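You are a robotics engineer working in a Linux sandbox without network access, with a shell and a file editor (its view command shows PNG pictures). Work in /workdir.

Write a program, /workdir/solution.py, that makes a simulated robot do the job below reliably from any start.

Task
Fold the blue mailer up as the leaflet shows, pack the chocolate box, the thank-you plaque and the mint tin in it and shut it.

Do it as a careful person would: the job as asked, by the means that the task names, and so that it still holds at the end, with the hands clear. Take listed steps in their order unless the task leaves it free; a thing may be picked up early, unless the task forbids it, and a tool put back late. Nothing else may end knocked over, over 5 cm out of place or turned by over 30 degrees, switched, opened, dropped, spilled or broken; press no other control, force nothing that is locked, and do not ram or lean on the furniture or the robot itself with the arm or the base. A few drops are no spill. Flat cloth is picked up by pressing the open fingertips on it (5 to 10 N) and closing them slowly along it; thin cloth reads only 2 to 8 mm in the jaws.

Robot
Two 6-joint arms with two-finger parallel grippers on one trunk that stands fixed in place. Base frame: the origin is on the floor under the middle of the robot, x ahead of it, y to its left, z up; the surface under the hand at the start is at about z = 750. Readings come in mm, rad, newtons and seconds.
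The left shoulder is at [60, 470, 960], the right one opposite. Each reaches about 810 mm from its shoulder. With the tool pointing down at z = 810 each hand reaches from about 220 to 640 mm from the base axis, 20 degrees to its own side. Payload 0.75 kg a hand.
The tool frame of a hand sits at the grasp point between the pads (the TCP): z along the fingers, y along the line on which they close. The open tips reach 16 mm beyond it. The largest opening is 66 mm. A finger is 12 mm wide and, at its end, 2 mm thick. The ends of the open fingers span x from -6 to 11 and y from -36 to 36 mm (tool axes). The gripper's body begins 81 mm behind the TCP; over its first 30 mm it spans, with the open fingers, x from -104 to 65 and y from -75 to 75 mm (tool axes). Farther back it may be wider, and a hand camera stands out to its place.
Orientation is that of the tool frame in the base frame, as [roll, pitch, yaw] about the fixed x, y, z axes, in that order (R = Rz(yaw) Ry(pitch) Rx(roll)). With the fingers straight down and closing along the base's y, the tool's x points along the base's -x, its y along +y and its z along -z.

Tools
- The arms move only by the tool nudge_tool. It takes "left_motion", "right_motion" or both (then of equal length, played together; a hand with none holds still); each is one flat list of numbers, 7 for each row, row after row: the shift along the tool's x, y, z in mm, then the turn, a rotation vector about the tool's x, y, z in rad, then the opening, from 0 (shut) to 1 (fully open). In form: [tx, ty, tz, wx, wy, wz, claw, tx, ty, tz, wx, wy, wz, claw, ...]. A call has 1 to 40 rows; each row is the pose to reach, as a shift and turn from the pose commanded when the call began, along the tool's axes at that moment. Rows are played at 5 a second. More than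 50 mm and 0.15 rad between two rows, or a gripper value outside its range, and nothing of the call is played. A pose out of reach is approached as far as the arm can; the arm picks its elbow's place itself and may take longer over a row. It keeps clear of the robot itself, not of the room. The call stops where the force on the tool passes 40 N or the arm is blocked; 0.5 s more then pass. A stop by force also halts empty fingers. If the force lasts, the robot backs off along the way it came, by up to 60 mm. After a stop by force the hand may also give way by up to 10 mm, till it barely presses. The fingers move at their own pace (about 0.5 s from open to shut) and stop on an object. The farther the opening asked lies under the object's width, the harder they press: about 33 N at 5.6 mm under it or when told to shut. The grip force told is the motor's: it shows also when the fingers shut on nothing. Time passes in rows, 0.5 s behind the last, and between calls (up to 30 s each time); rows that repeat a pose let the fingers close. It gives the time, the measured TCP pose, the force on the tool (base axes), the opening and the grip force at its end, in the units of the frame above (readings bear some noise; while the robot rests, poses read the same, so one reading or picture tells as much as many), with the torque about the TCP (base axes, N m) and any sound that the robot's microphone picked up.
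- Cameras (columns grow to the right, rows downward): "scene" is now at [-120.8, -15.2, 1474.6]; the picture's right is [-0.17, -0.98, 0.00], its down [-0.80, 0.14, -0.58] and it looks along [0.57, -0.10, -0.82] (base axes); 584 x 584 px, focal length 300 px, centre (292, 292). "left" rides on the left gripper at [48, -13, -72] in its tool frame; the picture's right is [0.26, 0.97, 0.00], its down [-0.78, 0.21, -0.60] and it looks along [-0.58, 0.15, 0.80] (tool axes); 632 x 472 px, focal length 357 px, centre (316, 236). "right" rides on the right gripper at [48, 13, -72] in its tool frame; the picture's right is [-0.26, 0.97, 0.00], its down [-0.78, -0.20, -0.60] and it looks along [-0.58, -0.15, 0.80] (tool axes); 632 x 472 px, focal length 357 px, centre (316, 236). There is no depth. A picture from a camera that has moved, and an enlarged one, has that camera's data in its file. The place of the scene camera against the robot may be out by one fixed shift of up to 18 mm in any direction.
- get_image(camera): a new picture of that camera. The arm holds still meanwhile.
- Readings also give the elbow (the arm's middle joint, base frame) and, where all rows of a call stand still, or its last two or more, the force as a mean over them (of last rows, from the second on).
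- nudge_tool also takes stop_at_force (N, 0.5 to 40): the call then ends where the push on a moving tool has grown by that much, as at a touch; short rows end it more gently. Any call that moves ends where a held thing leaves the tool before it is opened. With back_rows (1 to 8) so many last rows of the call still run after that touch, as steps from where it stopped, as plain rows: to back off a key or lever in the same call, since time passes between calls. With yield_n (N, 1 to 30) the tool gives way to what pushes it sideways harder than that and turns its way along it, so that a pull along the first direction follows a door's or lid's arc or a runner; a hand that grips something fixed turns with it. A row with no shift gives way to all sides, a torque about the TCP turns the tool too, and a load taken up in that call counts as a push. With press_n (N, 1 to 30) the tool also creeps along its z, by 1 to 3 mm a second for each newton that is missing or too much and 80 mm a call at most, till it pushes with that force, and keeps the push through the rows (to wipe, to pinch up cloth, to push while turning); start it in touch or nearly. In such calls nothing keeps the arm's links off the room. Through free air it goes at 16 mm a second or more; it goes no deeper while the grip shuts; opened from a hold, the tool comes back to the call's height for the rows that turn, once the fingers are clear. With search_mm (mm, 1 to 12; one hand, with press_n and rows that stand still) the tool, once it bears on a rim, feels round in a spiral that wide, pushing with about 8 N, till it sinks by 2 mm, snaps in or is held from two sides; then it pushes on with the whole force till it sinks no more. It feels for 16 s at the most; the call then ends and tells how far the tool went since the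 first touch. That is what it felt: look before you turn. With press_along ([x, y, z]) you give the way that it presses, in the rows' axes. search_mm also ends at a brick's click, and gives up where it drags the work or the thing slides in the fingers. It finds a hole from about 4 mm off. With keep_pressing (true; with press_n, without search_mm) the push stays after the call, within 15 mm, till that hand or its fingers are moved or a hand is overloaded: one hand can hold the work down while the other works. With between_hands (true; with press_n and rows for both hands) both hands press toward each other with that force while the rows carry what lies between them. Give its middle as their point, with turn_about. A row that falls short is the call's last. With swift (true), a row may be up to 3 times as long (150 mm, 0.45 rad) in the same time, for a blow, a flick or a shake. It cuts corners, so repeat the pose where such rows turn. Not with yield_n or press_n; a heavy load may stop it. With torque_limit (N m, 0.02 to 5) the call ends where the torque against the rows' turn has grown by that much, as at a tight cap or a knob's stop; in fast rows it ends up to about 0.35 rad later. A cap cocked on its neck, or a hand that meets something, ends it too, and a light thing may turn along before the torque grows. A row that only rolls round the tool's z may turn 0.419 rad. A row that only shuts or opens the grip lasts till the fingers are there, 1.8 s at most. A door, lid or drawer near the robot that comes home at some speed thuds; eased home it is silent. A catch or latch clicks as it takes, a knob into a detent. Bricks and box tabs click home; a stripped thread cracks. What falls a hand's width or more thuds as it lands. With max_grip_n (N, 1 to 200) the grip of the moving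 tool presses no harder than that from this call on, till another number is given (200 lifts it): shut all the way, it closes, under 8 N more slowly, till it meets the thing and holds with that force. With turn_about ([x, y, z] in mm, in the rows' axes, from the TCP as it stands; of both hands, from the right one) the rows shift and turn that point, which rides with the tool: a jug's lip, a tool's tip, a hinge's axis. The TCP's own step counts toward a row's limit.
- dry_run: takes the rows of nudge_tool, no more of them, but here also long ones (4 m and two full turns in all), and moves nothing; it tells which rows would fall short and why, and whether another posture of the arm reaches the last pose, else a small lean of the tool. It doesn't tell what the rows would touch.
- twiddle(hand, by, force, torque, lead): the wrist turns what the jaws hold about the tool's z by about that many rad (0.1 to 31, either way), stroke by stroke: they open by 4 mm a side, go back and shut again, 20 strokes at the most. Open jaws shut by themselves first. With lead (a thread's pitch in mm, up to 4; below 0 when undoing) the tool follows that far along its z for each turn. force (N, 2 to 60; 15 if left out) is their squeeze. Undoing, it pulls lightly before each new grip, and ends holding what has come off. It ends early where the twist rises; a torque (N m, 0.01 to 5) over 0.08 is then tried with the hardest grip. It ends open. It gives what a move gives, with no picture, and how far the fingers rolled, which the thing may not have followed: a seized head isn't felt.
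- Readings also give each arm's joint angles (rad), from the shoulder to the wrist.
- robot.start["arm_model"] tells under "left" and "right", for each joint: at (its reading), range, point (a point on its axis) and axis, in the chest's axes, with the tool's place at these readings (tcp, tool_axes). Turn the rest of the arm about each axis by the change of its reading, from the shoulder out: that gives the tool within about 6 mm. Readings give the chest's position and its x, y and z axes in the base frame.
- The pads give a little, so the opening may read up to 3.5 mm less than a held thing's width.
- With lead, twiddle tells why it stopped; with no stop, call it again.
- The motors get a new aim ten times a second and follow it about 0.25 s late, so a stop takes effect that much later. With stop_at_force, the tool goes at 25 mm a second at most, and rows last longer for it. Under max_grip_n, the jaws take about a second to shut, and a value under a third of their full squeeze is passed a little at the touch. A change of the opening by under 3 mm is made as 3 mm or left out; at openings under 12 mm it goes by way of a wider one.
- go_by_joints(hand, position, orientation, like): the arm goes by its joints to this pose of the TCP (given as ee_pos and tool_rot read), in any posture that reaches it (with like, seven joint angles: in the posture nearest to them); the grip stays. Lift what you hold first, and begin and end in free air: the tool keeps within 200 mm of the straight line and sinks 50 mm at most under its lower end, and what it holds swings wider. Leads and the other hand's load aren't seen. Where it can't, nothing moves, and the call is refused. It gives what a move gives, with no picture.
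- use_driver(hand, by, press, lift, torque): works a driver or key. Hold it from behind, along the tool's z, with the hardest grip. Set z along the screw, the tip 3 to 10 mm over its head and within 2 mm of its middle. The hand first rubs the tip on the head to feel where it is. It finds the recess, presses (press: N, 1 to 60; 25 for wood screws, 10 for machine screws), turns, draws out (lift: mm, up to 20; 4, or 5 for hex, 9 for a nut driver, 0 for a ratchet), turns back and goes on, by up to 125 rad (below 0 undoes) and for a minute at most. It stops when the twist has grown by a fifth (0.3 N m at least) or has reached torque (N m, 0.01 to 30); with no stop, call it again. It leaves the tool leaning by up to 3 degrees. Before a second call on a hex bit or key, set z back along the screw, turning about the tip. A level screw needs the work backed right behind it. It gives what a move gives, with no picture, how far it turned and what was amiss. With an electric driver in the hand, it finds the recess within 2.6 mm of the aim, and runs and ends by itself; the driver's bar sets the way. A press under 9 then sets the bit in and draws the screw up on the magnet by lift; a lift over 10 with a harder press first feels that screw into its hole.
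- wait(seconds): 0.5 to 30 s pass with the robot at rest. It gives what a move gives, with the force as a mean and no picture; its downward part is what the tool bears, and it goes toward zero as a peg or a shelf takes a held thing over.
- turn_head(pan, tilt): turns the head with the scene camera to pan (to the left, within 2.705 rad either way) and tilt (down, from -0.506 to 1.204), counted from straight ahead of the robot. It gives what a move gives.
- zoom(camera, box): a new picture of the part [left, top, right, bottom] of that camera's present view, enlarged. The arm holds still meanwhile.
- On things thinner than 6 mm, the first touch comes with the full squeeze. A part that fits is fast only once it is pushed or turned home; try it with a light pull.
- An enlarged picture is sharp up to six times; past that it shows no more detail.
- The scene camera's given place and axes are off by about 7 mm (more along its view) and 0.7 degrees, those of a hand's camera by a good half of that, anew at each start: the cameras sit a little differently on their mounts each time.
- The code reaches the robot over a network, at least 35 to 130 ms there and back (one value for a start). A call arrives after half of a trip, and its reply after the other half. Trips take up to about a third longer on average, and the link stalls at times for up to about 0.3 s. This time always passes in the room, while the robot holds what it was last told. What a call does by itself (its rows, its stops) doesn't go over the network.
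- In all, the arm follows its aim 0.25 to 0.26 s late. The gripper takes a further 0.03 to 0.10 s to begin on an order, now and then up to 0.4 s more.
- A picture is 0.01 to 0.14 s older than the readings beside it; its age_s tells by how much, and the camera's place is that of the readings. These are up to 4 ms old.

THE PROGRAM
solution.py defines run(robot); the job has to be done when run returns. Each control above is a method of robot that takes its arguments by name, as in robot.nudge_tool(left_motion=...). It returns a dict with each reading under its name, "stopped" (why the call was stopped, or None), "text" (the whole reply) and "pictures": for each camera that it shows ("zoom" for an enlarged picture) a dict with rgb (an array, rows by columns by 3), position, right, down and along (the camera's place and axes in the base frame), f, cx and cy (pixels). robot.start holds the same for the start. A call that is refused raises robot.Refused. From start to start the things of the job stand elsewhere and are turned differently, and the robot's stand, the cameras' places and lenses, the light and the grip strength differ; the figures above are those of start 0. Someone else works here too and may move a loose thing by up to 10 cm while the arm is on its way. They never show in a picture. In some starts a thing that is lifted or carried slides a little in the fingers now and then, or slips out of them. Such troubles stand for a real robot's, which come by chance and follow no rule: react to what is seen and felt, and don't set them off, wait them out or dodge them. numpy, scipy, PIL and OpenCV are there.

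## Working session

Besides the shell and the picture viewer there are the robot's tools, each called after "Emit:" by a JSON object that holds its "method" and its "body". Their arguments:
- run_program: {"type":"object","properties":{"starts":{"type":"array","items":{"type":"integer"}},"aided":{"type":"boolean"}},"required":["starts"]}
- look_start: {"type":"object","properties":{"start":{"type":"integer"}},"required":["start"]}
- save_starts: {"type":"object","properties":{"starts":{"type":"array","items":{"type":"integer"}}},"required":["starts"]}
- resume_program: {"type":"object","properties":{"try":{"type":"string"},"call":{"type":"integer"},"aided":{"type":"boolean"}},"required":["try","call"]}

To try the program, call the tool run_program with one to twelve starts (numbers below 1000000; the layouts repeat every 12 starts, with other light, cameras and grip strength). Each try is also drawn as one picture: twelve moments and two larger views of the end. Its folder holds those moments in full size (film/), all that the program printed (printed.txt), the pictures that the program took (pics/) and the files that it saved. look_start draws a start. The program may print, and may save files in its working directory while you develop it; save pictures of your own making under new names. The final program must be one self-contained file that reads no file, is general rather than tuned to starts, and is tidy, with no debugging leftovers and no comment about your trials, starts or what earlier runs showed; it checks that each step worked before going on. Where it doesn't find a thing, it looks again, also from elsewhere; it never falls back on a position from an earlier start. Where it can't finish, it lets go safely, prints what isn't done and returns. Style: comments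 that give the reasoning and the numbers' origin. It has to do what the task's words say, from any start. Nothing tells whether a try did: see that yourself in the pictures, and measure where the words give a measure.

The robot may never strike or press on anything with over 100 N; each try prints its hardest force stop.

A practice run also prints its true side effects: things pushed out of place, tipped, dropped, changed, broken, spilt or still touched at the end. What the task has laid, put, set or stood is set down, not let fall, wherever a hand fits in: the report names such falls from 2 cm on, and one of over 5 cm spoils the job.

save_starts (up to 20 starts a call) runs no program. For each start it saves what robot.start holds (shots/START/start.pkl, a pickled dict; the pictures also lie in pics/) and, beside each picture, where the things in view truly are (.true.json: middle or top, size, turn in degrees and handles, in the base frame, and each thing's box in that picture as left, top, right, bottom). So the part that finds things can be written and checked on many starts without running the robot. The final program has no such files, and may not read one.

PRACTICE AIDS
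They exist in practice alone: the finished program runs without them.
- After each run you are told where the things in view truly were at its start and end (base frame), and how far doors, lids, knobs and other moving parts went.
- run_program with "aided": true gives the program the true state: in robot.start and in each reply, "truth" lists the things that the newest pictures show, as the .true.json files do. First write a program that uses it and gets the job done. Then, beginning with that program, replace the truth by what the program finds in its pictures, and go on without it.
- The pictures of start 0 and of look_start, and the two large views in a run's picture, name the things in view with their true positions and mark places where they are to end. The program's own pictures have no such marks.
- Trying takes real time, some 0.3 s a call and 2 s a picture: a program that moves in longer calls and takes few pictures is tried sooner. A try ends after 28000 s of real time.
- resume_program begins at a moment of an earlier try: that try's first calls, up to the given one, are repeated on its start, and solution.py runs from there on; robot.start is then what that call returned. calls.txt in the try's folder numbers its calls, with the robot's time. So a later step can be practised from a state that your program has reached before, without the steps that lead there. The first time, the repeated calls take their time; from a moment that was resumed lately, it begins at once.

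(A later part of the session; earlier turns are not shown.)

```bash
cd /workdir; cat dev/src/p3.py
```

```text
# ---------------------------------------------------------------------------------- moving

# The joints are soft and have friction. Measured in free air and against the table, a joint rests
# lower than told by SAG, trails by LAG the way it last turned, and gives way by STIFFNESS (N m / rad).
SAG = np.radians([0, 0.7, 0.25, 0, 0.15, 0])
LAG = np.radians([0.1, 0.85, 0.47, 0.25, 0.2, 0.15])
STIFFNESS = np.array([50, 265, 227, 14, 45, 10.4])
UP = np.array([0, 0, 1.0])
FULL_GRIP = 200     # lifts the limit on the grip

# Where the working fingertip is to go, in the rig's frame, and the force it is to exert there.
# rot and opening stay as they are if left out; rows sets the pace, a fifth of a second each.
Goal = namedtuple('Goal', 'tip rot opening rows force', defaults=(None, None, None, (0, 0, 0)))


def between(first, last, share):
    return first @ rotmat(share * rotvec(first.T @ last))


def turn_between(first, last):
    return np.linalg.norm(rotvec(first.T @ last))


class Arm:
    """Moves one fingertip to true places, by commanding what the soft, miscalibrated arm needs."""

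    def __init__(self, rig, hand):
        self.rig, self.hand, self.side = rig, hand, SIDE[hand]
        self.opening = self.width()
        self.finger = 0         # the one that works: 1 or -1 along the tool's y, or 0 for their middle
        self.grip = FULL_GRIP   # the most that the jaws may squeeze
        self.laden = False      # whether it carries one of the things
        self.way_back = []      # joint angles and openings since the hand last stood free
        self.sent = self.reading()     # the commanded pose
        self.restart()

    def restart(self):
        """Goes on from where the arm really is."""
        self.q = self.joints()
        self.trail, self.bias, self.force = np.zeros(6), np.zeros(6), np.zeros(3)

    def width(self):
        return self.rig.reply[f'{self.hand}_width']

    def load(self):
        return np.linalg.norm(self.rig.reply[f'{self.hand}_contact_force'])

    def reading(self):
        reply = self.rig.reply
        return (np.array(reply[f'{self.hand}_ee_pos']),
                Rotation.from_euler('xyz', reply[f'{self.hand}_tool_rot']).as_matrix())

    def joints(self):
        """The joint angles as read; the tool's pose gives them more finely than their own readings."""
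        coarse = np.delete(self.rig.reply[f'{self.hand}_joint angles'], 2) * JOINT_SIGN[self.hand]
        return inverse(self.hand, *self.reading(), coarse)

    def tip_in_tool(self, opening):
        return FINGERTIP + [0, self.finger * opening / 2, 0]

    def tip_at(self, q):
        offsets, shift, _ = self.rig.calibration.arm(self.hand)
        (tcp, rot), (axes, origin) = forward(self.hand, q + offsets), self.rig.frame
        return (tcp + shift + rot @ self.tip_in_tool(self.opening) - origin) @ axes, axes.T @ rot

    def aim(self):
        """Where the fingertip is meant to be, and the tool's axes."""
        return self.tip_at(self.q)

    def miss(self):
        """How far the fingertip is from there."""
        return self.tip_at(self.joints())[0] - self.aim()[0]

    def balls(self):
        offsets, shift, _ = self.rig.calibration.arm(self.hand)
        return [(middle + shift, radius) for middle, radius in arm_balls(self.hand, self.joints() + offsets, self.width())]

    def joints_for(self, tip, rot, opening, near=None, flip=False):
        offsets, shift, _ = self.rig.calibration.arm(self.hand)
        axes, origin = self.rig.frame
        tcp = origin + axes @ (tip - rot @ self.tip_in_tool(opening)) - shift
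        q = inverse(self.hand, tcp, axes @ rot, None if near is None else near + offsets)
        q = (wrap(flipped(q), 2 * np.pi) if flip else q) - offsets
        if np.any(q < JOINT_MIN + 0.02) or np.any(q > JOINT_MAX - 0.02):
            raise Trouble(f'the {self.hand} arm would pass a joint limit')
        return q

    def plan(self, goals):
        """Joint angles, opening and force for each row of a way along straight lines."""
        (tip, rot), opening, force, q, steps = self.aim(), self.opening, self.force, self.q, []
        for goal in goals:
            to_tip, to_force = np.array(goal.tip, float), np.array(goal.force, float)
            to_rot = rot if goal.rot is None else goal.rot
            to_opening = opening if goal.opening is None else goal.opening
            rows = goal.rows or int(max(np.linalg.norm(to_tip - tip) / 30, turn_between(rot, to_rot) / 0.11)) + 1
            for share in np.arange(1, rows + 1) / rows:
                width = opening + share * (to_opening - opening)
                q = self.joints_for(tip + share * (to_tip - tip), between(rot, to_rot, share), width, q)
                steps.append((q, width, force + share * (to_force - force)))
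            tip, rot, opening, force = to_tip, to_rot, to_opening, to_force
        return steps

    def command(self, q, opening, force):
        """The pose to send so that the joints come to q and the fingertip exerts the force."""
        self.trail = np.clip(self.trail + (q - self.q) / np.radians(0.15), -1, 1)
        self.q, self.opening, self.force = q, opening, force
        tcp, rot, axes, points = chain(self.hand, q)
        torque = np.cross(axes, tcp + rot @ self.tip_in_tool(opening) - points) @ (self.rig.frame[0] @ force) / 1000
        return (*forward(self.hand, q - SAG + LAG * self.trail + self.bias + torque / STIFFNESS), opening)

    def go(self, *goals, grip=None):
        self.grip = grip or self.grip
        self.rig.move({self: goals})

    def bear(self, *goals):
        """Goes through goals that press ever harder, while the reading, friction and all, stays well off the 40 N stop."""
        for goal in goals:
            self.go(goal)
            if self.load() > 25:
                self.rig.wait(3)     # a crease gives way meanwhile
                if self.load() > 25:
                    break

    def learn(self, gain=0.8):
        """Makes up for the error that is left in free air. The first joint's is half friction."""
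        self.bias = self.bias + gain * np.array([0.5, 1, 1, 1, 1, 1]) * (self.q - self.joints())

    def swing(self, tip, rot, opening, flip=False):
        """Goes to a new posture through free air, turning all joints evenly; flip bends the wrist upward."""
        goal = self.joints_for(np.array(tip, float), rot, opening, flip=flip)
        self.bias = np.zeros(6)
        if self.q[4] * goal[4] < 0:     # rows cannot lead the wrist through its straight posture
            straight = self.q + (goal - self.q) * self.q[4] / (self.q[4] - goal[4])
            bend = np.array([0, 0, 0, 0, 0.2 * np.sign(self.q[4]), 0])
            self._turn_joints(straight + bend, opening)
            self.hop(straight - bend)
        self._turn_joints(goal, opening)
        if np.linalg.norm(self.miss()) > 12:     # more than friction explains: the count of the rows has gone astray
            self.hop(goal)
        self.free()

    def _turn_joints(self, goal, opening):
        # A joint moves the fingers by up to 700 mm a radian; this keeps a row under about 40 mm.
        rows = int(np.linalg.norm((goal - self.q) * [17, 17, 14, 8, 8, 8])) + 1
        self.rig.play({self: [(q, opening, np.zeros(3)) for q in np.linspace(self.q, goal, rows + 1)[1:]]})

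    def hop(self, q):
        """A short move by joints."""
        self.trail = np.clip(self.trail + (q - self.q) / np.radians(0.15), -1, 1)
        self.q = q
        self.reset_command(*forward(self.hand, q))

    def reset_command(self, tcp, rot):
        """Rows count from the commanded pose, which no reading tells. After this it is known exactly."""
        self.sent, q = self.reading(), inverse(self.hand, tcp, rot, self.joints())
        self.rig.call('go_by_joints', hand=self.hand, position=tcp.tolist(),
                      orientation=Rotation.from_matrix(rot).as_euler('xyz').tolist(),
                      like=np.insert(q * JOINT_SIGN[self.hand], 2, 0).tolist())
        self.sent = tcp, rot

    def free(self):
        """Notes that the hand stands free here."""
        self.way_back = [(self.q, self.opening)]

    def back_off(self):
        """Returns along the way it came to where it last stood free, which puts back what it carries."""
        steps = [(q, opening, np.zeros(3)) for q, opening in self.way_back[::-1]]
        dropped, self.laden, self.grip = self.laden and self.width() < 30, False, FULL_GRIP
        if len(steps) > 1 and not dropped:     # what has dropped may lie on that way
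            self.rig.play({self: steps})
        self.free()


class Rig:
    """The robot, with its newest readings and the frame in which goals are given."""

    def __init__(self, robot):
        self.robot, self.reply, self.heard = robot, robot.start, ''
        self.calibration, self.frame = Calibration(), placed((0, 0, 0))
        self.arms = [Arm(self, hand) for hand in HANDS]

    def call(self, control, **arguments):
        try:
            reply = getattr(self.robot, control)(**arguments)
        except self.robot.Refused as refusal:
            raise Trouble(f'{control} was refused: {refusal}') from None
        if 'left_ee_pos' in reply:
            self.reply = reply
        self.heard += ''.join(line for line in reply['text'].splitlines() if line.startswith('heard'))
        return reply

    def wait(self, seconds):
        self.call('wait', seconds=seconds)

    def move(self, ways):
        """Plays a list of goals for each arm in ways, together."""
        self.play({arm: arm.plan(goals) for arm, goals in ways.items()})

    def play(self, plans):
        count = max(map(len, plans.values()))
        plans = {arm: plan + plan[-1:] * (count - len(plan)) for arm, plan in plans.items()}
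        held = {arm: (*arm.sent, arm.opening) for arm in self.arms}
        poses = {arm: [held[arm]] + [arm.command(*step) for step in plans[arm]] for arm in plans}
        # A row may be 50 mm and 0.15 rad long at most; longer ones are split for both hands alike.
        rows = []
        for k in range(count):
            pairs = {arm: poses[arm][k:k + 2] for arm in plans}
            parts = 1 + int(max(max(np.linalg.norm(b[0] - a[0]) / 48, turn_between(a[1], b[1]) / 0.145)
                                for a, b in pairs.values()))
            rows += [(k, {arm: (a[0] + share * (b[0] - a[0]), between(a[1], b[1], share), a[2] + share * (b[2] - a[2]))
                          for arm, (a, b) in pairs.items()}) for share in np.arange(1, parts + 1) / parts]
        done = shortfalls = 0
        try:
            while done < len(rows):
                before = {arm: arm.sent for arm in plans}
                reply = self._send([row for _, row in rows[done:done + 40]])
                stop, short = reply['stopped'], next((reply[key] for key in reply if 'out of reach' in key), None)
                last = re.search(r'row (\d+)', stop or short or '')
                played = int(last[1]) - 1 if last else min(40, len(rows) - done)
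                done += played
                if stop:     # every stop makes the present pose the commanded one, for both hands
                    for arm in self.arms:
                        arm.sent = arm.reading()
                    # Card that slides out between the fingers is reported as lost, but that is meant to happen.
                    if 'held thing left' not in stop or any(arm.laden for arm in plans):
                        raise Trouble(stop)
                    rows = [(k, {**held, **row}) for k, row in rows]
                elif short:     # the call has ended somewhere in this row, which is left out
                    for arm in plans:
                        arm.reset_command(*(rows[done - 1][1][arm][:2] if played else before[arm]))
                    done, shortfalls = done + 1, shortfalls + 1
                    if shortfalls > 2:
                        raise Trouble(short)
        except Trouble:
            count = max(0, rows[min(done, len(rows) - 1)][0] - 2)
            for arm in self.arms:
                arm.restart()
            raise
        finally:
            for arm, plan in plans.items():
                arm.way_back += [step[:2] for step in plan[:count]]
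        if any(arm.laden and arm.width() < 30 for arm in plans):
            raise Trouble('the thing has slipped from the fingers')

    def _send(self, rows):
        motions = {f'{arm.hand}_motion': [float(number) for tcp, rot, opening in (row[arm] for row in rows)
                                          for number in (*(tcp - arm.sent[0]) @ arm.sent[1], *rotvec(arm.sent[1].T @ rot),
                                                         np.clip(opening / JAWS, 0, 1))] for arm in rows[0]}
        reply = self.call('nudge_tool', **motions, max_grip_n=min(arm.grip for arm in rows[0]))
        for arm, (tcp, rot, _) in rows[-1].items():
            arm.sent = tcp, rot
        return reply
```

```bash
cd /workdir; sed -n 1,420p dev/src/p4.py
```

```text
# ---------------------------------------------------------------------------------- looking

HEAD_TILT = 0.93     # rad; takes in the whole table


def apart(first, second):
    """The distance and the turn between two poses on the table."""
    return np.hypot(first[0] - second[0], first[1] - second[1]), abs(wrap(first[2] - second[2]))


class Lookout:
    """Takes the pictures and keeps what they tell of the mailer."""

    def __init__(self, rig):
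        self.rig, self.pan, self.whole = rig, None, None
        self.gains = {camera: white_balance(View(picture)) for camera, picture in rig.reply['pictures'].items()}
        self.pose, self.angles = np.array([330.0, 0, 0]), dict.fromkeys(PANELS, 0.0)

    def face(self, pan):
        if pan != self.pan:
            self.rig.call('turn_head', pan=pan, tilt=HEAD_TILT)
            self.pan, self.whole = pan, self.picture('scene')

    def picture(self, camera, box=None):
        if box is None:
            picture = self.rig.call('get_image', camera=camera)['pictures'][camera]
        else:
            picture = self.rig.call('zoom', camera=camera, box=box)['pictures']['zoom']
        view, arms = View(picture, self.gains[camera]), {arm.hand: arm for arm in self.rig.arms}
        if camera == 'scene':
            view.eye, view.axes = self.rig.calibration.camera(camera, view)
        elif camera in self.rig.calibration.mounts:
            view.eye, view.axes = self.rig.calibration.camera(camera, view, arms.pop(camera).joints())
        else:
            return view
        for arm in arms.values():
            view.cover(arm.balls())
        return view

    def close_up(self, points, margin):
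        """An enlarged scene picture of the points and margin mm round them."""
        pixels, full = self.whole.project(points), len(self.whole.blue)
        size = min(np.ptp(pixels, axis=0).max() + 2 * margin * self.whole.pixels_per_mm(points.mean(0)), full)
        corner = np.clip((pixels.min(0) + pixels.max(0) - size) / 2, 0, full - size)
        return self.picture('scene', np.r_[corner, corner + size].tolist())

    def survey(self, *outcomes):
        """Measures the mailer and makes its frame the rig's; gives the picture.

        Each outcome names folds that may have changed and the angles that they would have then.
        """
        guesses = [{**self.angles, **outcome} for outcome in (*outcomes, {})]
        changed = {name for outcome in outcomes for name in outcome if 'top' not in name}
        loose = {'lid': (-75, 95)} if self.angles['back wall'] > 45 else {}
        changed.update(loose)

        def doubts(guess, puzzled):
            """An inner wall may be hidden, so it stays near its guess. If nothing fits, the lid's parts may be anywhere."""
            ends = {name: [g[name] for g in ([guess] if 'inner' in name else guesses)] for name in changed}
            ranges = {name: (min(angles) - 15, min(max(angles) + 20, 103)) for name, angles in ends.items()}
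            if puzzled and loose:
                ranges.update(dict.fromkeys(carried('lid'), (-21, 103)), **loose)
            return {name: ranges[name] for name in PANELS if name in ranges}

        puzzled = False
        for pan, margin in ((0, 35), (0, 35), (0, 250), (0, 35), (0.3, 400), (0, 35), (-0.3, 400), (0, 35)):
            self.face(pan)
            corners = np.concatenate([PANELS[name].outline @ rot.T[:2] + origin for guess in guesses
                                      for name, (rot, origin) in panel_frames(self.pose, guess).items()])
            sighting = Sighting(self.close_up(corners, margin), self.pose)
            _, pose, angles = max((sighting.measure(self.pose, guess, doubts(guess, puzzled), 125 + margin)
                                   for guess in guesses), key=lambda measured: measured[0])
            if min(sighting.agreement(pose, angles, 2.5 if self.rig.calibration.values.any() else 10)) > 0.65:
                framed, self.pose = margin < 100 and apart(pose, self.pose)[0] < 35, pose
                if framed:
                    self.angles, self.rig.frame = angles, placed(pose)
                    return sighting.view
            else:
                puzzled = True
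        raise Trouble('the mailer cannot be made out')

    def measure_lid(self, arm):
        """The angles of the lid and its tuck flap, from a hand that looks along their creases."""
        sighting = Sighting(self.picture(arm.hand), self.pose)
        flaps = (50, 65, 90) if self.angles['tuck flap'] > 30 else (0, 20)
        angles = max(({**self.angles, 'lid': lid, 'tuck flap': flap} for lid in range(90, -76, -3) for flap in flaps),
                     key=partial(sighting.score, self.pose))
        for name, doubt in (('tuck flap', 15), ('lid', 3), ('tuck flap', 3)):
            angles[name] = sighting.scan(self.pose, angles, name, angles[name] - doubt, angles[name] + doubt)
        self.angles = angles

    def outlines(self, name, near=None):
        """Looks for a thing, close up with the head turned three ways and then from each hand."""
        for pan in (0, 0.3, -0.3):
            self.face(pan)
            if near is None:
                view = self.close_up(grid([230, 650], [-560, 560], [TABLE]), 0)
                outline = thing_outline(view, name)
                if outline is None:
                    continue
                near = view.on_level(outline.mean(0, keepdims=True), TABLE + 15)[0]
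            view, near = self.close_up(placed(near)[1][None], 170), None
            yield view, thing_outline(view, name)
        for view in map(self.picture, HANDS):
            yield view, thing_outline(view, name)

    def find(self, name, near=None):
        """The pose of a thing that lies flat on the table."""
        for view, outline in self.outlines(name, near):
            if outline is not None:
                pose, misfit = fit_thing(view, name, outline)
                if misfit < 4:
                    return pose
        raise Trouble(f'the {name} is not to be seen lying flat on the table')

    def in_mailer(self, name):
        rot, origin = placed(self.pose)
        for view, outline in self.outlines(name, self.pose):
            if outline is not None:
                u, v, _ = (view.on_level(outline.mean(0, keepdims=True), TABLE + 40)[0] - origin) @ rot
                return abs(u) < HALF_DEPTH + 10 and abs(v) < HALF_WIDTH
        return False


# ---------------------------------------------------------------------------------- the job

HOME = (393, -20, 0)     # here both arms reach every fold, and the front wall is clear of the deck
MIDDLE = (378, 0, 0)     # here both arms reach the middle of the finished box from above
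WORLD = (0, 0, 0)
GRASP = tool(0, 0, 180)  # the hand on a thing, in the thing's frame
TRIES = 6
HOLD_OFF = 62            # with the holding hand this far off the middle, an inner wall swings past its camera

# Hand camera poses for the calibration: the TCP's x, y to the hand's own side and height over the
# table; the tool's azimuth, tilt and roll. They turn every joint widely and all look at the blank.
VIEWPOINTS = ((460, 220, 110, 120, 60, -120), (490, 200, 120, 80, 60, -90), (320, 170, 190, 30, 50, -120),
              (310, 30, 180, 30, 50, 150), (440, 130, 100, 100, 20, -60), (490, 80, 140, 100, 0, -90),
              (340, 0, 170, 40, 0, 30), (390, 230, 150, 140, 60, 90), (380, 200, 110, 120, 60, 120),
              (350, 200, 100, 70, 40, 30))

Step = namedtuple('Step', 'name done do check', defaults=[None])


def arc(hinge, outward, angle, radius, push=0, lift=0, under=MID, **rest):
    """A goal on the underside of a panel that is turned up by angle from outward, radius from its crease.

    push is the force toward the crease, lift the one that turns the panel on.
    """
    cos, sin = np.cos(np.radians(angle)), np.sin(np.radians(angle))
    along, normal = cos * np.array(outward) + sin * UP, cos * UP - sin * np.array(outward)
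    return Goal(np.r_[hinge, MID] + radius * along - under * normal, force=lift * normal - push * along, **rest)


def crease_force(angle, radius):
    """What it takes to fold a 190 mm crease: 0.26 N m a radian at first, under half of that once it yields."""
    return 260 * np.radians(min(angle, 0.45 * angle + 6)) / radius


class Job:
    def __init__(self, robot):
        self.rig = Rig(robot)
        self.left, self.right = self.rig.arms
        self.lookout = Lookout(self.rig)
        self.holder = None       # the arm that holds the mailer down
        self.calibrated, self.places, self.clicked, self.packed = False, {}, [], []

    # -- the order of work

    def steps(self):
        """The leaflet's steps. Creased card springs back by about 70 degrees, so each fold is bent far over."""
        left, right = self.left, self.right

        def past(name, angle):
            return lambda: self.lookout.angles[name] > angle

        def look(*outcomes):
            return partial(self.lookout.survey, *outcomes)

        def ears(arm):
            return [Step(f'fold in the {name}', past(name, 70), partial(self.fold_ear, arm, end), look({name: 97}))
                    for end, name in ((-1, f'{arm.hand} front ear'), (1, f'{arm.hand} back ear'))]

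        def side(arm):
            outer, top, inner = (f'{arm.hand} {part}' for part in ('outer wall', 'wall top', 'inner wall'))
            lifted, sprung, unrolled, rolled = ({outer: a, top: b, inner: c} for a, b, c in
                                                ((0, 5, 20), (45, 48, 20), (50, 46, 65), (90, 90, 90)))
            return [Step(f'raise the {arm.hand} side', past(outer, 22), partial(self.raise_side, arm), look(sprung, lifted)),
                    Step(f'roll in the {arm.hand} side', lambda: past(outer, 80)() and arm in self.clicked,
                         partial(self.roll_side, arm, rolled, sprung, unrolled), look(rolled, sprung, unrolled))]

        def wing(arm):
            name = f'{arm.hand} wing'
            return Step(f'fold in the {name}', past(name, 82), partial(self.fold_wing, arm),
                        partial(self.inspect_lid, {name: 97}) if arm is right else look({name: 97}))

        # Bent far over, a wall presses its ears back against the flat side walls.
        return [
            Step('calibrate', lambda: self.calibrated, self.calibrate),
            Step('find the things', lambda: self.places, self.find_things),
            *[Step(f'move the {name} out of the way', partial(self.out_of_the_way, name), partial(self.clear, name),
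                   self.find_things) for name in THINGS],
            Step('lift the right wing', self.wing_lifted, self.lift_wing, look({'right wing': 18})),
            Step('stand up the back wall', past('back wall', 75), self.fold_back_wall,
                 look({'back wall': 89, 'lid': -46, 'left back ear': -45, 'right back ear': -45}, {'right wing': 0})),
            Step('stand up the front wall', past('front wall', 75), self.fold_front_wall,
                 look({'front wall': 90, 'left front ear': -29, 'right front ear': -29})),
            *ears(left), *ears(right), *side(right), *side(left),
            Step('fold in the tuck flap', past('tuck flap', 45), self.fold_tuck, look({'tuck flap': 61})),
            wing(left), wing(right),
            Step('open the lid wide', lambda: self.lid_opening() > 127, self.open_lid, self.inspect_lid),
            *[Step(f'pack the {name}', partial(self.packed.count, name), partial(self.pack, name),
                   partial(self.check_packed, name)) for name in THINGS],
            Step('lower the lid', lambda: self.lid_opening() < 102, self.lower_lid, partial(self.inspect_lid, {'lid': 5})),
            Step('shut the lid', lambda: self.lid_opening() < 7, self.shut_lid,
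                 partial(self.inspect_lid, {'lid': 91, 'tuck flap': 88}, {'lid': 45, 'tuck flap': 55}))]

    def run(self):
        """Works through the steps; gives the names of those that are not done."""
        steps = self.steps()
        while steps and self.insist(steps[0]):
            steps.pop(0)
        for tidy in (self.let_go, *(partial(self.park, arm) for arm in self.rig.arms)):
            self.attempt('clear the hands', tidy)
        return [step.name for step in steps]

    def insist(self, step):
        for _ in range(TRIES):
            if step.done():
                break
            self.attempt(step.name, step.do)
            if step.check and not self.attempt(step.name, step.check):     # a hand may be in the way
                self.attempt(step.name, self.park_both)
                self.attempt(step.name, step.check)
        return step.done()

    def attempt(self, name, action):
        """Tells whether the action went through. If it did not, the hands have backed off."""
        try:
            action()
            return True
        except Trouble as trouble:
            print(f'{name}: {trouble}')
            for arm in sorted(self.rig.arms, key=lambda arm: arm is self.holder):
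                with suppress(Trouble):
                    arm.back_off()
            self.holder = None
            return False
        finally:
            for arm in self.rig.arms:
                if arm is not self.holder:
                    arm.free()

    def wing_lifted(self):
        return self.lookout.angles['right wing'] > 9 or self.lookout.angles['back wall'] > 20

    def lid_opening(self):
        return 180 - self.lookout.angles['back wall'] - self.lookout.angles['lid']

    # -- postures

    def park(self, arm):
        """Lifts a hand to where it hides nothing from the scene camera."""
        frame, self.rig.frame, arm.finger = self.rig.frame, placed(WORLD), 0
        try:
            tip, spot = arm.aim()[0], [300, 430 * arm.side, 235]
            if tip[2] < 130:
                arm.go(Goal([*tip[:2], 130]))
            if np.linalg.norm(tip - spot) > 5:
                arm.swing(spot, DOWN, JAWS)
        finally:
            self.rig.frame = frame

    def park_both(self):
        self.let_go()
        for arm in self.rig.arms:
            self.park(arm)

    def aside(self, arm, rot, opening, flip=False):
        """Takes up a new posture beside the mailer, where the hand has room to turn."""
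        spot, arm.finger = [-20, 200 * arm.side, 130], 0
        if arm.aim()[0][2] < 200:
            arm.go(Goal(spot))
        arm.swing(spot, rot, opening, flip)

    def hold_down(self, arm, v, crosswise=False):
        """Pins the base to the table with two spread fingers, and measures the mailer as it then lies.

        Crosswise the gripper's body stays clear of the lid's flaps; else it leaves the side walls free.
        """
        rot, u = (tool(0, 0, 180), -15) if crosswise else (tool(-90 * arm.side, 0, 180), 0)
        if self.holder is arm and turn_between(arm.aim()[1], rot) < 0.3:
            if abs(arm.aim()[0][1] - v) < 6:
                return
            arm.go(Goal(arm.aim()[0] + 15 * UP, rows=3))
        else:
            self.bring_home()
            self.aside(arm, rot, 20)
            arm.go(Goal([-25, v, 105]))
            self.look_again()
            arm.go(Goal([u - 8, v, 60], rot))     # narrow, and clear of the lid
        self.holder = arm
        self.press_down(arm, (u, v), 18, rot, 56)
        self.lookout.survey()

    def look_again(self):
        """Makes sure that the mailer was not moved while the hands were on their way."""
        pose = self.lookout.pose
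        self.lookout.survey()
        if max(apart(pose, self.lookout.pose)) > 6:
            raise Trouble('the mailer was moved meanwhile')

    def let_go(self):
        """Takes the holding hand out of the mailer."""
        arm, self.holder = self.holder, None
        if arm:
            tip = arm.aim()[0]
            arm.go(Goal(tip + 4 * UP, rows=2), Goal(tip + 10 * UP), Goal(tip + 16 * UP, opening=20, rows=2),
                   Goal([tip[0] - 8, tip[1], 60]), Goal([-25, tip[1], 100]), Goal([-30, 200 * arm.side, 130]))
            arm.free()

    @staticmethod
    def press_down(arm, spot, force, rot=None, opening=0):
        arm.go(Goal([*spot, 19], rot, opening))
        arm.learn(0.5)
        arm.bear(Goal([*spot, CARD], rows=3, force=-0.6 * force * UP),
                 *[Goal([*spot, CARD], rows=1, force=-share * force * UP) for share in (0.75, 0.88, 1)])

    # -- getting ready

    def calibrate(self):
        for arm in self.rig.arms:
            arm.hop(arm.q)
            self.park(arm)
        calibration, lookout = self.rig.calibration, self.lookout
        scene = lookout.survey()
        calibration.blank_at(lookout.pose)
        calibration.add('scene', scene)
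        calibration.solve()
        lookout.survey()
        for arm in self.rig.arms:
            if arm.hand in calibration.mounts:
                continue
            pose, s, shots, self.rig.frame = lookout.pose, arm.side, [], placed(WORLD)
            for x, y, z, azimuth, tilt, roll in VIEWPOINTS:
                rot = tool(-s * azimuth, tilt, -s * roll)
                arm.swing([x, s * y, z] + rot @ FINGERTIP, rot, JAWS)
                shots.append((lookout.picture(arm.hand), arm.joints()))
            self.park(arm)
            lookout.survey()
            if max(apart(pose, lookout.pose)) > 1.5:
                raise Trouble('the blank was moved meanwhile')
            for view, q in shots:
                calibration.add(arm.hand, view, q)
        if min(calibration.solve().values()) < 0.45:
            self.rig.calibration = Calibration()
            raise Trouble('the pictures do not agree with each other')
        lookout.pose, self.calibrated = calibration.poses[-1], True

    def bring_home(self, home=HOME):
        """Brings the mailer to where the arms reach it, and leaves it measured."""
        self.let_go()
        for _ in range(TRIES):
            self.lookout.survey()
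            pose, angles = self.lookout.pose, self.lookout.angles
            distance, turn = apart(pose, home)
            # The flat blank takes the longest reaches; later there is more slack, most for a turn to the left.
            if angles['back wall'] < 20:
                near = distance < 7 and turn < 3
            elif home == HOME:
                near = distance < 14 and pose[0] > HOME[0] - 8 and -4 < pose[2] < 9
            elif len(self.packed) < len(THINGS):
                near = distance < 14 and turn < 8
            else:
                near = distance < 23 and -5 < pose[2] < 13
            if near:
                return
            goal = (*home[:2], pose[2] - np.clip(pose[2], -40, 40))
            way = np.linspace(pose, goal, int(distance / 8 + turn / 3) + 3)
            if angles['front wall'] > 70:
                self.tow(way)
            else:
                self.drag(way, (85, 120) if pose[0] < 330 and angles['back wall'] < 10 else (0, 130))
        raise Trouble('the mailer does not follow the fingers')

    def drag(self, way, spot):
        """Slides the blank along a way of poses under two fingertips, which grip card better than the table does."""
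        def at(arm, pose, z, force=0, rows=None):
            rot, origin = placed(pose)
            tip = origin + rot @ [spot[0], spot[1] * arm.side, z - TABLE]
            return Goal(tip, tool(-50 * arm.side, 12), 0, rows, -force * UP)

        arms, self.rig.frame = self.rig.arms, placed(WORLD)
        for arm in arms:
            arm.finger = 0
            arm.swing(*at(arm, way[0], 90)[:3])
            arm.go(at(arm, way[0], 17))
            arm.learn()
        self.rig.move({arm: [at(arm, way[0], 3, 4, 3)] for arm in arms})
        landed = {arm: arm.miss() for arm in arms}
        self.rig.move({arm: [at(arm, pose, 3, 4, 1) for pose in way] for arm in arms})
        # The soft arms lag; their readings tell by how much.
        ends = {arm: at(arm, way[-1], 3).tip + (landed[arm] - arm.miss()) * [1, 1, 0] for arm in arms}
        self.rig.move({arm: [Goal(end, rows=4, force=-4 * UP), Goal(end, rows=2), Goal(end + 37 * UP, rows=2),
                             Goal([380, 200 * arm.side, 130])] for arm, end in ends.items()})

    def tow(self, way):
        """Slides the box along a way of poses by its front wall. The hand leans away from a lowered lid."""
        arm = self.left if way[0][1] > HOME[1] + 30 else self.right
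        grip = ry(self.lookout.angles['front wall']) @ [-58, 25 * arm.side, 0] + [-HALF_DEPTH, 0, MID]
        rot = tool(-90 * arm.side, 0 if self.lid_opening() > 102 else 50)
        self.aside(arm, rot, 36)
        arm.go(Goal([grip[0], 150 * arm.side, 115]), Goal(grip + 40 * UP))
        arm.learn()
        arm.go(Goal(grip, rows=3), Goal(grip, opening=0, rows=4))
        self.rig.frame = placed(way[-1])
        arm.go(Goal(grip, rot, rows=len(way)), Goal(grip, rows=3))
        arm.learn(1)
        arm.go(Goal(grip, rows=3), Goal(grip, opening=36, rows=3), Goal(grip + 45 * UP),
```

```bash
cd /workdir; sed -n 420,863p dev/src/p4.py
```

```text
        arm.go(Goal(grip, rows=3), Goal(grip, opening=36, rows=3), Goal(grip + 45 * UP),
               Goal([grip[0], 150 * arm.side, 115]), Goal([-20, 200 * arm.side, 130]))

    # -- folding

    @staticmethod
    def pry(arm, hinge, outward, length, top, push, lift=lambda angle: 1, rot=lambda angle: None):
        """Lifts a panel that lies flat to the angle top: a fingertip pushes on its cut edge and takes it up by friction."""
        beside = np.r_[hinge, 0] + (length + 6) * np.array(outward)
        arm.go(Goal(beside + 40 * UP, rot(0), JAWS), Goal(beside + 14 * UP, rows=2))
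        arm.learn()
        # It is pressed well down on the table, so that it meets the edge low and does not ride over it.
        arm.go(Goal(beside, rows=3, force=-4 * UP), arc(hinge, outward, 0, length, push + 0.5, -4, 0.4, rows=4))
        arm.go(*[arc(hinge, outward, angle, length, push, lift(angle), 0.4, rot=rot(angle), rows=3)
                 for angle in (3, 6, 9, 12, 16, *range(20, top + 1, 5))])

    def lift_wing(self):
        """The right wing is the handle by which a finger gets under the lid. It must not stand too steeply for that."""
        left, right, hinge, outward = self.left, self.right, (188, -WING_CREASE), (0, -1, 0)
        length = WING_EDGE - WING_CREASE
        self.bring_home()
        left.finger, right.finger = 0, -1
        left.swing([175, 60, 50], tool(-40, 36), 0)
        right.swing([188, -160, 50], ry(-4) @ tool(90, 24, 90), JAWS)
        self.press_down(left, (175, 60), 10)
        # Under an edge that stands up a little already, the finger slips in as far as its push takes it.
        top, push = (40, 5.5) if self.lookout.angles['right wing'] < 2 else (30, 4)
        self.pry(right, hinge, outward, length, top, push)
        self.rig.wait(3)
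        right.go(arc(hinge, outward, top - 3, length + 16, rows=2), Goal([150, -220, 50]))
        left.go(Goal([175, 60, 50]), Goal([-10, 110, 60]))

    def fold_back_wall(self):
        """Lifts lid and back wall together on one finger, pinches the lid, and with it folds the wall far over."""
        left, right, crease, height = self.left, self.right, np.array([HALF_DEPTH, 0, MID]), LID_CREASE - HALF_DEPTH

        def fork(angle, radius, v, tilt, rows=2, above=0):
            rot = ry(-min(angle, 16 + 0.6 * angle)) @ tool(90, tilt, 90)
            return Goal(crease + ry(-angle) @ [radius, v, above], rot, JAWS, rows,
                        ry(-angle) @ UP * crease_force(angle, radius))

        def on_lid(wall, lid, opening, force, rows=2, under=0):
            tip = crease + ry(-wall) @ [height, -74, 0] + ry(-lid) @ [22, 0, -under]
            return Goal(tip, rx(-25) @ ry(-lid) @ tool(90, 90, 90), opening, rows, force)

        if not self.wing_lifted():     # a failed try may have flattened it
            self.lift_wing()
        self.bring_home()
        wall, lid = self.lookout.angles['back wall'], self.lookout.angles['lid']
        left.finger, right.finger = 0, -1
        left.swing([-43, 35, 45], tool(-12, 39, 90), 0)
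        if wall < 20:
            right.swing([150, -200, 50], fork(0, 92, -150, 55).rot, JAWS)
            right.go(fork(0, 92, -152, 55, None, 20), fork(0, 92, -148, 55, 2, 9))
            right.learn(0.7)
            self.press_down(left, (-43, 35), 18)
            # The finger keeps just off the table: pushed along it at this slant, it would dig in.
            right.go(fork(0, 92, -146, 55, 2, 2.5), fork(0, 92, -95, 55, 6, 2),
                     *[fork(*place) for place in ((8, 92, -93, 58), (16, 92, -91, 65), (25, 92, -88, 72), (35, 92, -84, 80),
                                                  (45, 93, -80, 82), (55, 93, -80, 82), (65, 93, -80, 82))],
                     *[on_lid(angle, angle, JAWS, ry(-angle) @ UP * 2.5, under=MID) for angle in (80, 92, 105)])
            right.go(on_lid(105, 105, 0, ry(-105) @ UP * 2.5, 5, MID))
            right.finger = 0
        else:     # it stands half way, and the lid can be pinched where it is
            right.finger, pinch = 0, on_lid(wall, max(wall + lid, 42), 40, (0, 0, 0), None)
            right.swing(pinch.tip - 130 * pinch.rot[:, 2], pinch.rot, 40)
            self.press_down(left, (-43, 35), 18)
            right.go(pinch, pinch._replace(opening=0, rows=5), on_lid(105, 90, 0, (0, 0, 0), None))
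        if right.width() < CARD / 2:
            raise Trouble('the lid is not between the fingers')
        # The lid is bent back on the way, so that it will lean well clear of the hands that work in the box.
        right.go(on_lid(120, 100, 0, (-2, 0, -3)), on_lid(135, 92, 0, (-1, 0, -5)))
        right.bear(*[on_lid(wall, lid, 0, -down * UP) for wall, lid, down in
                     ((146, 84, 9), (150, 80, 10), (153, 77, 11), (156, 76, 11.5), (159, 76, 11.5), (161, 76, 11.5))])
        self.rig.wait(10)     # the crease sets while it is held
        right.go(*[on_lid(wall, lid, 0, (-ahead, 0, -down)) for wall, lid, ahead, down in
                   ((148, 76, 0, 5), (135, 73, 0, 2), (120, 66, 0.5, 1), (105, 56, 0.5, 0), (90, 42, 0, 0))])
        tip, rot = right.aim()
        right.go(Goal(tip, opening=40, rows=3), Goal(tip - 110 * rot[:, 2]), Goal([100, -230, 130], opening=JAWS))
        left.go(Goal([-43, 35, 50]), Goal([-50, 120, 70]))

    def fold_front_wall(self):
        left, right, hinge, outward = self.left, self.right, (-HALF_DEPTH, 60), (-1, 0, 0)
        length = -FRONT_EDGE - HALF_DEPTH

        def rot(angle):     # leans away from the holding hand as the wall comes over
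            return rx(np.interp(angle, [50, 100], [8, 28])) @ tool(0, 12, -90)

        def behind(angle, share=1.0, rows=1):
            return arc(hinge, outward, angle, 60, 0, share * crease_force(angle, 60), rot=rot(angle), rows=rows,
                       opening=np.interp(angle, [90, 130], [JAWS, 23]))

        self.bring_home()
        left.finger, right.finger = 0, 1
        left.swing([-10, 110, 45], tool(-75, 38, -90), 0)
        right.swing([-120, -130, 90], rot(0), JAWS)
        left.go(Goal([34, 84, 30]))
        self.press_down(left, (33, 84), 19)
        if self.lookout.angles['front wall'] < 15:
            self.pry(right, hinge, outward, length, 50, 5.5, lambda angle: 1 + crease_force(angle, length), rot)
        right.go(arc(hinge, outward, 48, 90, rows=None), arc(hinge, outward, 10, 84, rows=3), behind(10, 0, 2),
                 *[behind(angle, rows=2 if angle < 50 else 1) for angle in (*range(20, 131, 10), 136, 143, 149, 155)])
        self.rig.wait(10)
        right.go(*[behind(angle, max(0, angle - 88) / 70) for angle in range(140, 59, -10)],
                 Goal([-95, 60, 110], opening=JAWS), Goal([-95, -150, 110]), Goal([-20, -200, 130]))
        left.go(Goal([34, 84, 8], rows=3), Goal([34, 84, 33]), Goal([0, 110, 110]), Goal([-20, 200, 130]))

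    def fold_ear(self, arm, end):
        """One finger wraps the ear round onto its wall while the other goes behind the wall; then they pinch."""
        s, rot = arm.side, tool(-90 * arm.side, 67)

        def at(inside, v, opening=0, rows=None, force=(0, 0), z=27):
            return Goal([end * (HALF_DEPTH - inside), s * v, z], rot, opening, rows, [-end * force[0], -s * force[1], 0])

        self.hold_down(self.other(arm), -s * 10)
        if turn_between(arm.aim()[1], rot) > 0.3:
            self.aside(arm, rot, 0, flip=True)
        arm.finger = -end * s
        arm.go(Goal([arm.aim()[0][0], s * 180, 52], rot, 0), at(-55, 180, z=42), at(-55, 165))
        arm.learn()
        arm.go(at(-54, 122), *[at(inside, v, opening, 2, force) for inside, v, opening, force in (
            (-36, 123, 0, (0.5, 0)), (-18, 129, 0, (1, -0.3)), (0, 131, 0, (1, 0)), (16, 126, 20, (1, 0.5)),
            (24, 112, 46, (0.5, 1.5)), (26, 95, 56, (0, 2)), (24, 80, 56, (0, 2)), (18, 70, 40, (0, 2)), (12, 68, 26, (0, 1)))])
        arm.go(at(4, 68, 4.6, 3))
        self.rig.wait(0.5)
        arm.go(at(30, 70, 53, 3), at(46, 80, JAWS, 2), at(48, 180, JAWS))

    def other(self, arm):
        return self.right if arm is self.left else self.left

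    @staticmethod
    def over_side(arm, v, z, tilt, opening=0, force=(0, 0), rows=None):
        """A goal across the middle of a side wall. With opening None the lower finger stays on the wall's outside."""
        s = arm.side
        if opening is None:
            opening = (100 - v) / np.cos(np.radians(tilt))
        # The turn and the lean keep the gripper's body off the lid and the other hand.
        rot = (rz(s * np.interp(tilt, [20, 60], [0, 12])) @ ry(-np.interp(tilt, [0, 55], [12, 0]))
               @ tool(-90 * s, tilt, -90 * s))
        return Goal([0, s * v, z], rot, opening, rows, [0, -s * force[0], -force[1]])

    def raise_side(self, arm):
        """Pries up the inner wall, stands the whole side up from below, and bends it flat over the ears."""
        s, outward, at = arm.side, (0, arm.side, 0), partial(self.over_side, arm)

        def rot(tilt):
            return tool(-90 * s, tilt, -90 * s)

        def on_inner(outer, slope, opening, length=58, rows=None):
            tip = sum(r * rx(angle)[:, 1] for r, angle in ((HALF_WIDTH, 0), (SIDE_WALL, outer), (length, slope)))
            return Goal(tip * [1, s, 1], rot(90 - slope), opening, rows)

        self.hold_down(self.other(arm), -s * HOLD_OFF)
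        angles, hinge = self.lookout.angles, (0, s * (HALF_WIDTH + SIDE_WALL))
        outer, slope = np.cumsum([angles[name] for name in carried(f'{arm.hand} outer wall')])[[0, 2]]
        self.aside(arm, rot(20), JAWS)
        arm.finger = s
        arm.swing([0, s * 270, 100], rot(20), JAWS)
        if slope < 10:
            self.pry(arm, hinge, outward, INNER_EDGE - abs(hinge[1]), 50, 3.5)     # more would buckle the side
            arm.go(arc(hinge, outward, 46, 92, rows=2))
        elif slope > 32:     # so far bent, it would only give way to a finger; the side is first pulled up by it
            arm.finger = 0
            arm.go(on_inner(outer, slope, 40, 110), on_inner(outer, slope, 40), on_inner(outer, slope, 0, rows=5))
            arm.go(*[on_inner(*state, 0, rows=2) for state in np.linspace((outer, slope), (88, 75), 7)])
            self.rig.wait(5)
            arm.go(on_inner(60, 65, 0), on_inner(30, 55, 0), on_inner(30, 55, 40, rows=3), on_inner(30, 55, 40, 110))
        arm.go(Goal([0, s * 330, 60], rot(30)))
        arm.finger = -s
        arm.go(Goal([0, s * 280, 50], rot(44), 0, 6))
        arm.go(Goal([0, s * 266, 30]), Goal([0, s * 264, 7], rows=2))
        arm.learn(0.5)
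        arm.go(Goal([0, s * 240, 6], rows=3), *[
            arc((0, s * HALF_WIDTH), outward, angle, np.interp(angle, [2, 12, 24, 40, 60, 90], [141, 136, 126, 112, 101, 98]),
                lift=0.8, rot=rot(np.interp(angle, [2, 12, 24, 90], [44, 58, 66, 62])), rows=2 if angle < 30 else 1)
            for angle in (6, 12, 18, 24, 32, 40, 50, 60, 70, 80, 88, 93)])
        arm.go(at(78, 101, 72, 0, (2, 0.5), 2), at(60, 97, 78, 0, (2, 1.5), 3), at(58, 88, 76, 0, (3, 12), 4))
        arm.bear(at(58, 81, 68, 0, (2, 13), 3), at(58, 80, 66, 0, (2, 15), 2), at(58, 78, 64, 0, (1, 15), 2))
        self.rig.wait(5)
        arm.go(at(62, 90, 66, 0, (0, 1), 3), at(110, 102, 62, rows=4), at(170, 102, 55, rows=3), at(215, 102, 52, rows=3))

    def roll_side(self, arm, *outcomes):
        """Rolls the inner wall down between the fingers, over the ears. A push on the top squares the roll."""
        at, outer = partial(self.over_side, arm), f'{arm.hand} outer wall'
        self.hold_down(self.other(arm), -arm.side * HOLD_OFF)
        if turn_between(arm.aim()[1], at(215, 102, 52).rot) > 0.3:
            self.aside(arm, at(215, 102, 52).rot, 0)
        arm.finger, self.rig.heard = -arm.side, ''
        if self.lookout.angles[outer] < 80:
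            arm.go(at(215, 102, 52), at(165, 100, 52, 53), at(100, 98, 52, 53, (1, 0), 4), at(66, 96, 50, None, (2, 1), 3),
                   at(52, 80, 30, None, (2, 2.5), 4), at(50, 62, 17, None, (1.5, 2.5), 3),
                   at(56, 44, 8, None, (1.5, 2.5), 3), at(70, 29, 3, None, (1, 2), 3), at(69, 16, 0, 32, (0, 1), 3))
        else:     # rolled already, but the tabs stand beside their slots
            arm.go(at(130, 110, 0, 40), at(72, 100, 0, 40), at(72, 25, 0, 40))
        self.pinch_side(arm)
        self.lookout.survey(*outcomes)
        if self.lookout.angles[outer] > 80:
            arm.go(at(170, 110, 60), at(60, 105, 68), at(60, 92, 68))
            arm.bear(*[at(60, 81, 68, 0, (0, down), 4) for down in (8, 12, 16)])
            arm.go(at(60, 100, 68, rows=3), at(170, 110, 60), at(215, 110, 52))
            if 'click' in self.rig.heard:
                self.clicked.append(arm)

    def pinch_side(self, arm):
        """Works the tabs into the slots. A hard pinch jams them on the base; under a light one they slide along."""
        at = partial(self.over_side, arm)
        arm.finger = arm.side
        arm.go(at(100, 22, 0, 18, (0, -2), 4))
        for _ in range(5):
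            arm.go(at(100, 26, 0, 0, (0, -2), 5), at(100, 26, 0, 0, (0, -2), 3), grip=6)
            arm.go(at(100, 17, 0, 0, (0, 3), 5), at(100, 17, 0, 0, (0, 3), 5))
            if 'click' in self.rig.heard:
                break
        arm.finger = 0
        tip = arm.aim()[0]
        arm.go(Goal(tip, opening=33, rows=3), Goal(tip + 85 * UP), grip=FULL_GRIP)
        arm.finger = -arm.side
        arm.go(at(170, 110, 40), at(215, 110, 52))

    def view_lid(self, arm):
        """The scene camera sees the lid's angle poorly, and half open like shut, so a hand looks from the side.

        Gives the lid's axes and the middle of its crease, in the mailer's frame.
        """
        lookout = self.lookout
        self.aside(arm, tool(-90 * arm.side, 67), JAWS, flip=True)
        arm.go(Goal([30, 225 * arm.side, 115], tool(-90 * arm.side, 50)))
        lookout.measure_lid(arm)
        rot, origin = panel_frames(WORLD, lookout.angles)['lid']
        return rot, origin + rot @ [LID_CREASE, 0, 0] - TABLE * UP

    def lead_tuck(self, jaws, bent, rest, push=0):
        """Pinches the tuck flap from the side, bends it and the lid, holds them, and lets them back to rest.

        bent and rest are the lid's opening (None leaves it) and the flap's angle; push is a force toward the crease.
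        """
        arm, crease = self.left, self.view_lid(self.left)[1]
        start = self.lid_opening(), max(0, self.lookout.angles['tuck flap'])
        bent, rest = ((opening or start[0], flap) for opening, flap in (bent, rest))

        def at(state, v, opening, rows=None, force=0):
            lid = ry(state[0] - 180)
            tip = crease + lid @ ([TUCK_CREASE - LID_CREASE, v, 0] + ry(-state[1]) @ [40, 0, 0])
            return Goal(tip, lid @ ry(-state[1]) @ tool(-90, 90, -90), opening, rows, -force * lid[:, 0])

        arm.swing(*at(start, 200, jaws)[:3], flip=True)
        arm.go(at(start, 110, jaws))
        arm.learn(0.5)
        arm.go(at(start, 66, jaws), at(start, 66, 0, 5))
        arm.go(*[at(state, 66, 0, 3, force) for *state, force in np.linspace((*start, 0), (*bent, push), 8)[1:]])
        self.rig.wait(4)
        arm.go(*[at(state, 66, 0, 3, force) for *state, force in np.linspace((*bent, push), (*rest, 0), 4)[1:]],
               at(rest, 66, 33, 3), at(rest, 190, 33))

    def fold_tuck(self):
        self.hold_down(self.right, -HOLD_OFF)
        self.lead_tuck(JAWS, (None, 112), (None, 64))     # the crease's limit is 114

    def fold_wing(self, arm):
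        """Like an ear, with the lid for the wall. The finger pushes far out on the wing, or the lid would give instead."""
        s = arm.side
        self.hold_down(self.other(arm), -s * 10, crosswise=True)
        lid, crease = self.view_lid(arm)

        def at(inside, v, opening, rows=None, force=(0, 0)):
            return Goal(crease + lid @ [58, s * v, inside], lid @ tool(-90 * s, 90, -90 * s), opening, rows,
                        lid @ [0, -s * force[1], force[0]])

        arm.finger = -s
        arm.swing(*at(-30, 205, 0)[:3], flip=True)
        arm.go(at(-30, 175, 0))
        arm.learn(0.5)
        arm.go(at(-26, 140, 0), at(0, 140, 0, 3, (1, 0)), *[at(inside, v, opening, 2, force) for inside, v, opening, force in (
            (16, 140, 0, (1, 0)), (30, 135, 10, (1, 0.5)), (44, 123, 30, (1, 1)), (49, 107, 56, (0.5, 1.5)),
            (42, 90, 64, (0, 2.3)), (33, 74, 56, (0, 2.5)), (22, 62, 40, (0, 2)), (14, 58, 26, (0, 1)))])
        arm.go(at(4, 58, 4.6, 3))
        self.rig.wait(3)
        arm.go(at(30, 58, 53, 3), at(50, 70, JAWS, 2), at(56, 90, JAWS, 2), at(56, 190, JAWS), at(56, 230, JAWS))

    def open_lid(self):
        """Bends the lid back till its flaps are out of the way of the hand that packs."""
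        self.hold_down(self.right, -10, crosswise=True)
        self.lead_tuck(40, (178, 64), (140, 64))

    # -- the things

    def pick_up(self, name, pose):
        """Grips a thing by its long sides and lifts it a little. Gives the arm and the fingertips' height on it."""
        arm = self.left if pose[1] > 0 else self.right
        arm.finger = 0
        for _ in range(TRIES):     # it may be moved while the hand is on its way
            # Of the two ways round, this one keeps the last joint off its limit, here and on to the box.
            easiest = np.degrees(np.arctan2(*(pose[:2] - shoulder(arm.hand)[:2])[::-1])) - 105 * arm.side
            pose = np.array([*pose[:2], easiest + wrap(pose[2] - easiest, 180)])
            self.rig.frame = placed(pose)
            arm.swing([0, 0, 130], GRASP, JAWS)
            arm.go(Goal([0, 0, 80]))
            aimed, pose = pose, self.lookout.find(name, pose)
            pose[2] = aimed[2] + wrap(pose[2] - aimed[2], 180)
            if max(apart(pose, aimed)) < 10:
                break
        self.rig.frame = placed(pose)
        arm.go(Goal([0, 0, 28], GRASP))
        arm.learn()
        arm.go(Goal([0, 0, 8], rows=3))
        if arm.miss()[2] > 4:
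            raise Trouble(f'a finger has landed on the {name}')
        arm.go(Goal([0, 0, 4], rows=1), Goal([0, 0, 4], opening=0, rows=6), grip=25)
        if not -5 < arm.width() - THINGS[name][1] < 4:
            raise Trouble(f'the {name} is not in the fingers')
        arm.laden, height = True, 4 + arm.miss()[2]
        arm.go(Goal([0, 0, 30], rows=3))
        return arm, height

    @staticmethod
    def set_down(arm, name, spot):
        """Lowers the fingertips to the spot and opens them just enough."""
        arm.go(Goal(spot + 14 * UP))
        arm.learn()
        arm.go(Goal(spot, rows=3, force=-2 * UP))
        arm.laden, arm.way_back = False, []
        arm.go(Goal(spot + UP, opening=THINGS[name][1] + 7, rows=3), Goal([*spot[:2], 100]), grip=FULL_GRIP)

    def clear(self, name):
        """Moves a thing to the table's side."""
        if not self.places:
            self.find_things()
        arm, height = self.pick_up(name, self.places.pop(name))
        y = 475 * arm.side
        x = min(range(300, 521, 10), key=lambda x: abs(x - self.rig.frame[1][0]) + 20 * sum(
            max(0, 115 - np.hypot(x - other[0], y - other[1])) for other in self.places.values()))
        self.rig.frame = placed((x, y, -90 * arm.side))
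        arm.go(Goal([0, 0, 30], GRASP))
        self.set_down(arm, name, height * UP)

    def find_things(self):
        self.places = {}
        self.park_both()
        self.places = {name: self.lookout.find(name) for name in THINGS}

    def out_of_the_way(self, name):
        """Folding sweeps the hands low over 390 mm to either side of the mailer."""
        return name in self.places and abs(self.places[name][1] - HOME[1]) > 390 + THINGS[name][0] / 2

    def pack(self, name):
        """Stacks a thing in the middle of the box, where neither the tuck flap nor the wings come."""
        self.bring_home(MIDDLE)
        self.park_both()
        arm, height = self.pick_up(name, self.lookout.find(name))
        s, floor = arm.side, CARD + sum(THINGS[other][2] for other in self.packed)
        # It travels low as far as it can, so that a slip is no fall.
        self.rig.frame = placed(self.lookout.pose)
        arm.go(Goal([-25, s * 200, 30], rz(-90 * s) @ GRASP))
        self.lookout.survey()
        arm.go(Goal([-25, s * 185, 30], rz(-90 * s) @ GRASP), Goal([-25, s * 180, 103]), Goal([-25, s * 20, 103]), Goal([2, 0, 96]))
        self.set_down(arm, name, np.array([2, 0, floor + height]))
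        arm.go(Goal([-25, s * 20, 105], opening=33), Goal([-25, s * 200, 110]))

    def check_packed(self, name):
        self.park_both()
        self.lookout.survey()
        if self.lookout.in_mailer(name):
            self.packed.append(name)

    # -- shutting

    def lower_lid(self):
        """Bends the lid forward so that it rests about upright.

        A push would tip the light box over, but the bent flap turns the lid with hardly any force.
        """
        self.bring_home(MIDDLE)
        self.lead_tuck(40, (46, 94), (84, 64), 2.5)

    @staticmethod
    def astride(u, z, lean, opening, push=0, down=0, tilt=25, rows=6):
        """A goal for the right hand over the lid; lean raises its front finger."""
        return Goal([u, 30, z], ry(lean) @ tool(90, tilt), opening, rows, (push, 0, -down))

    def reach_over(self, goal, finger):
        """Brings a finger of the right hand in from the side."""
        arm = self.right
        self.aside(arm, goal.rot, goal.opening)
        arm.finger = finger
        arm.swing([goal.tip[0], -170, goal.tip[2]], goal.rot, goal.opening)
        arm.go(goal)
        arm.learn(0.7)

    def shut_lid(self):
        """Tucks the lid in, and holds it down till its creases have set."""
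        arm, ajar = self.right, self.lid_opening() < 20
        if ajar:
            self.reach_over(self.astride(-10, 135, 8, 62, rows=None), -1)
        else:
            self.bring_home(MIDDLE)
            self.tuck_lid()
        arm.go(self.astride(-18, 80, 8, 62, 0, 7))
        self.rig.wait(10)
        # Straight up first, so that a lid which springs open does not take the box along.
        tip = arm.aim()[0]
        arm.go(Goal([*tip[:2], 110], rows=4), Goal([*tip[:2], 210]), Goal([0, -200, 190]))

    def tuck_lid(self):
        """The rear finger brings the lid down while the front one curls the tuck flap in behind the front wall.

        That would push the box away, so the left hand stands behind it.
        """
        left, right, astride = self.left, self.right, self.astride

        def backstop(u, v, force=0, rows=None, z=40):
            return Goal([u, v, z], tool(max(-114, -111 - self.lookout.pose[2]), 67), 0, rows, (-force, 0, 0))

        if left.q[4] > 0:
            self.aside(left, tool(-90, 67), 0, flip=True)
        left.finger = 0
        left.swing(*backstop(80, 170, z=60)[:3], flip=True)
        self.reach_over(astride(68, 226, 0, 10, tilt=45, rows=None), 1)
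        right.go(astride(18, 203, -4, 33, 0, 0.6, 40), astride(-22, 180, 4, 59, -0.3, 1, 30))
        left.go(backstop(80, 130), backstop(72, 24))
        left.learn()
        left.go(backstop(60, 24, 0, 3))
        # The flap's edge clears the front wall only if it is bent by over 108 degrees while the lid is still
        # 36 degrees open. This way was fitted to a spring model of both creases, to do that in spite of 7 mm of error.
        way = ((-58, 152, 5, 61, -0.6, 1.8), (-45, 128, -5, 63, 2, 2.4), (-31, 117, -20, 51, 4.4, 3.7),
               (-37, 99, -22, 39, 3.5, 5.9), (-48, 97, -8, 40, 1.7, 4.9))
        right.grip = 15
        self.rig.move({right: [astride(*place) for place in way],
                       left: [backstop(60, 24, force, 6) for force in (0, 0.7, 3.4, 3.1, 0.9)]})
        right.grip = FULL_GRIP
        right.finger = -1     # the front finger lets the flap go, or the lid's corner would wedge in the jaws
        self.rig.move({right: [astride(-5, 97, 2, 58, 0, 3, rows=4), astride(-12, 82, 8, 62, 0, 5, rows=4)],
                       left: [backstop(60, 24, 0, 3)]})
        left.go(backstop(73, 40), backstop(85, 170), backstop(85, 190, z=110))
        left.free()

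    def inspect_lid(self, *outcomes):
        self.rig.wait(4)     # a lid that will not stay has moved by now
        self.lookout.survey(*outcomes)
        self.view_lid(self.right if self.holder is self.left else self.left)


def run(robot):
    undone = Job(robot).run()
    print(f'Not done: {", ".join(undone)}.' if undone else 'The mailer is folded, packed and shut.')
```

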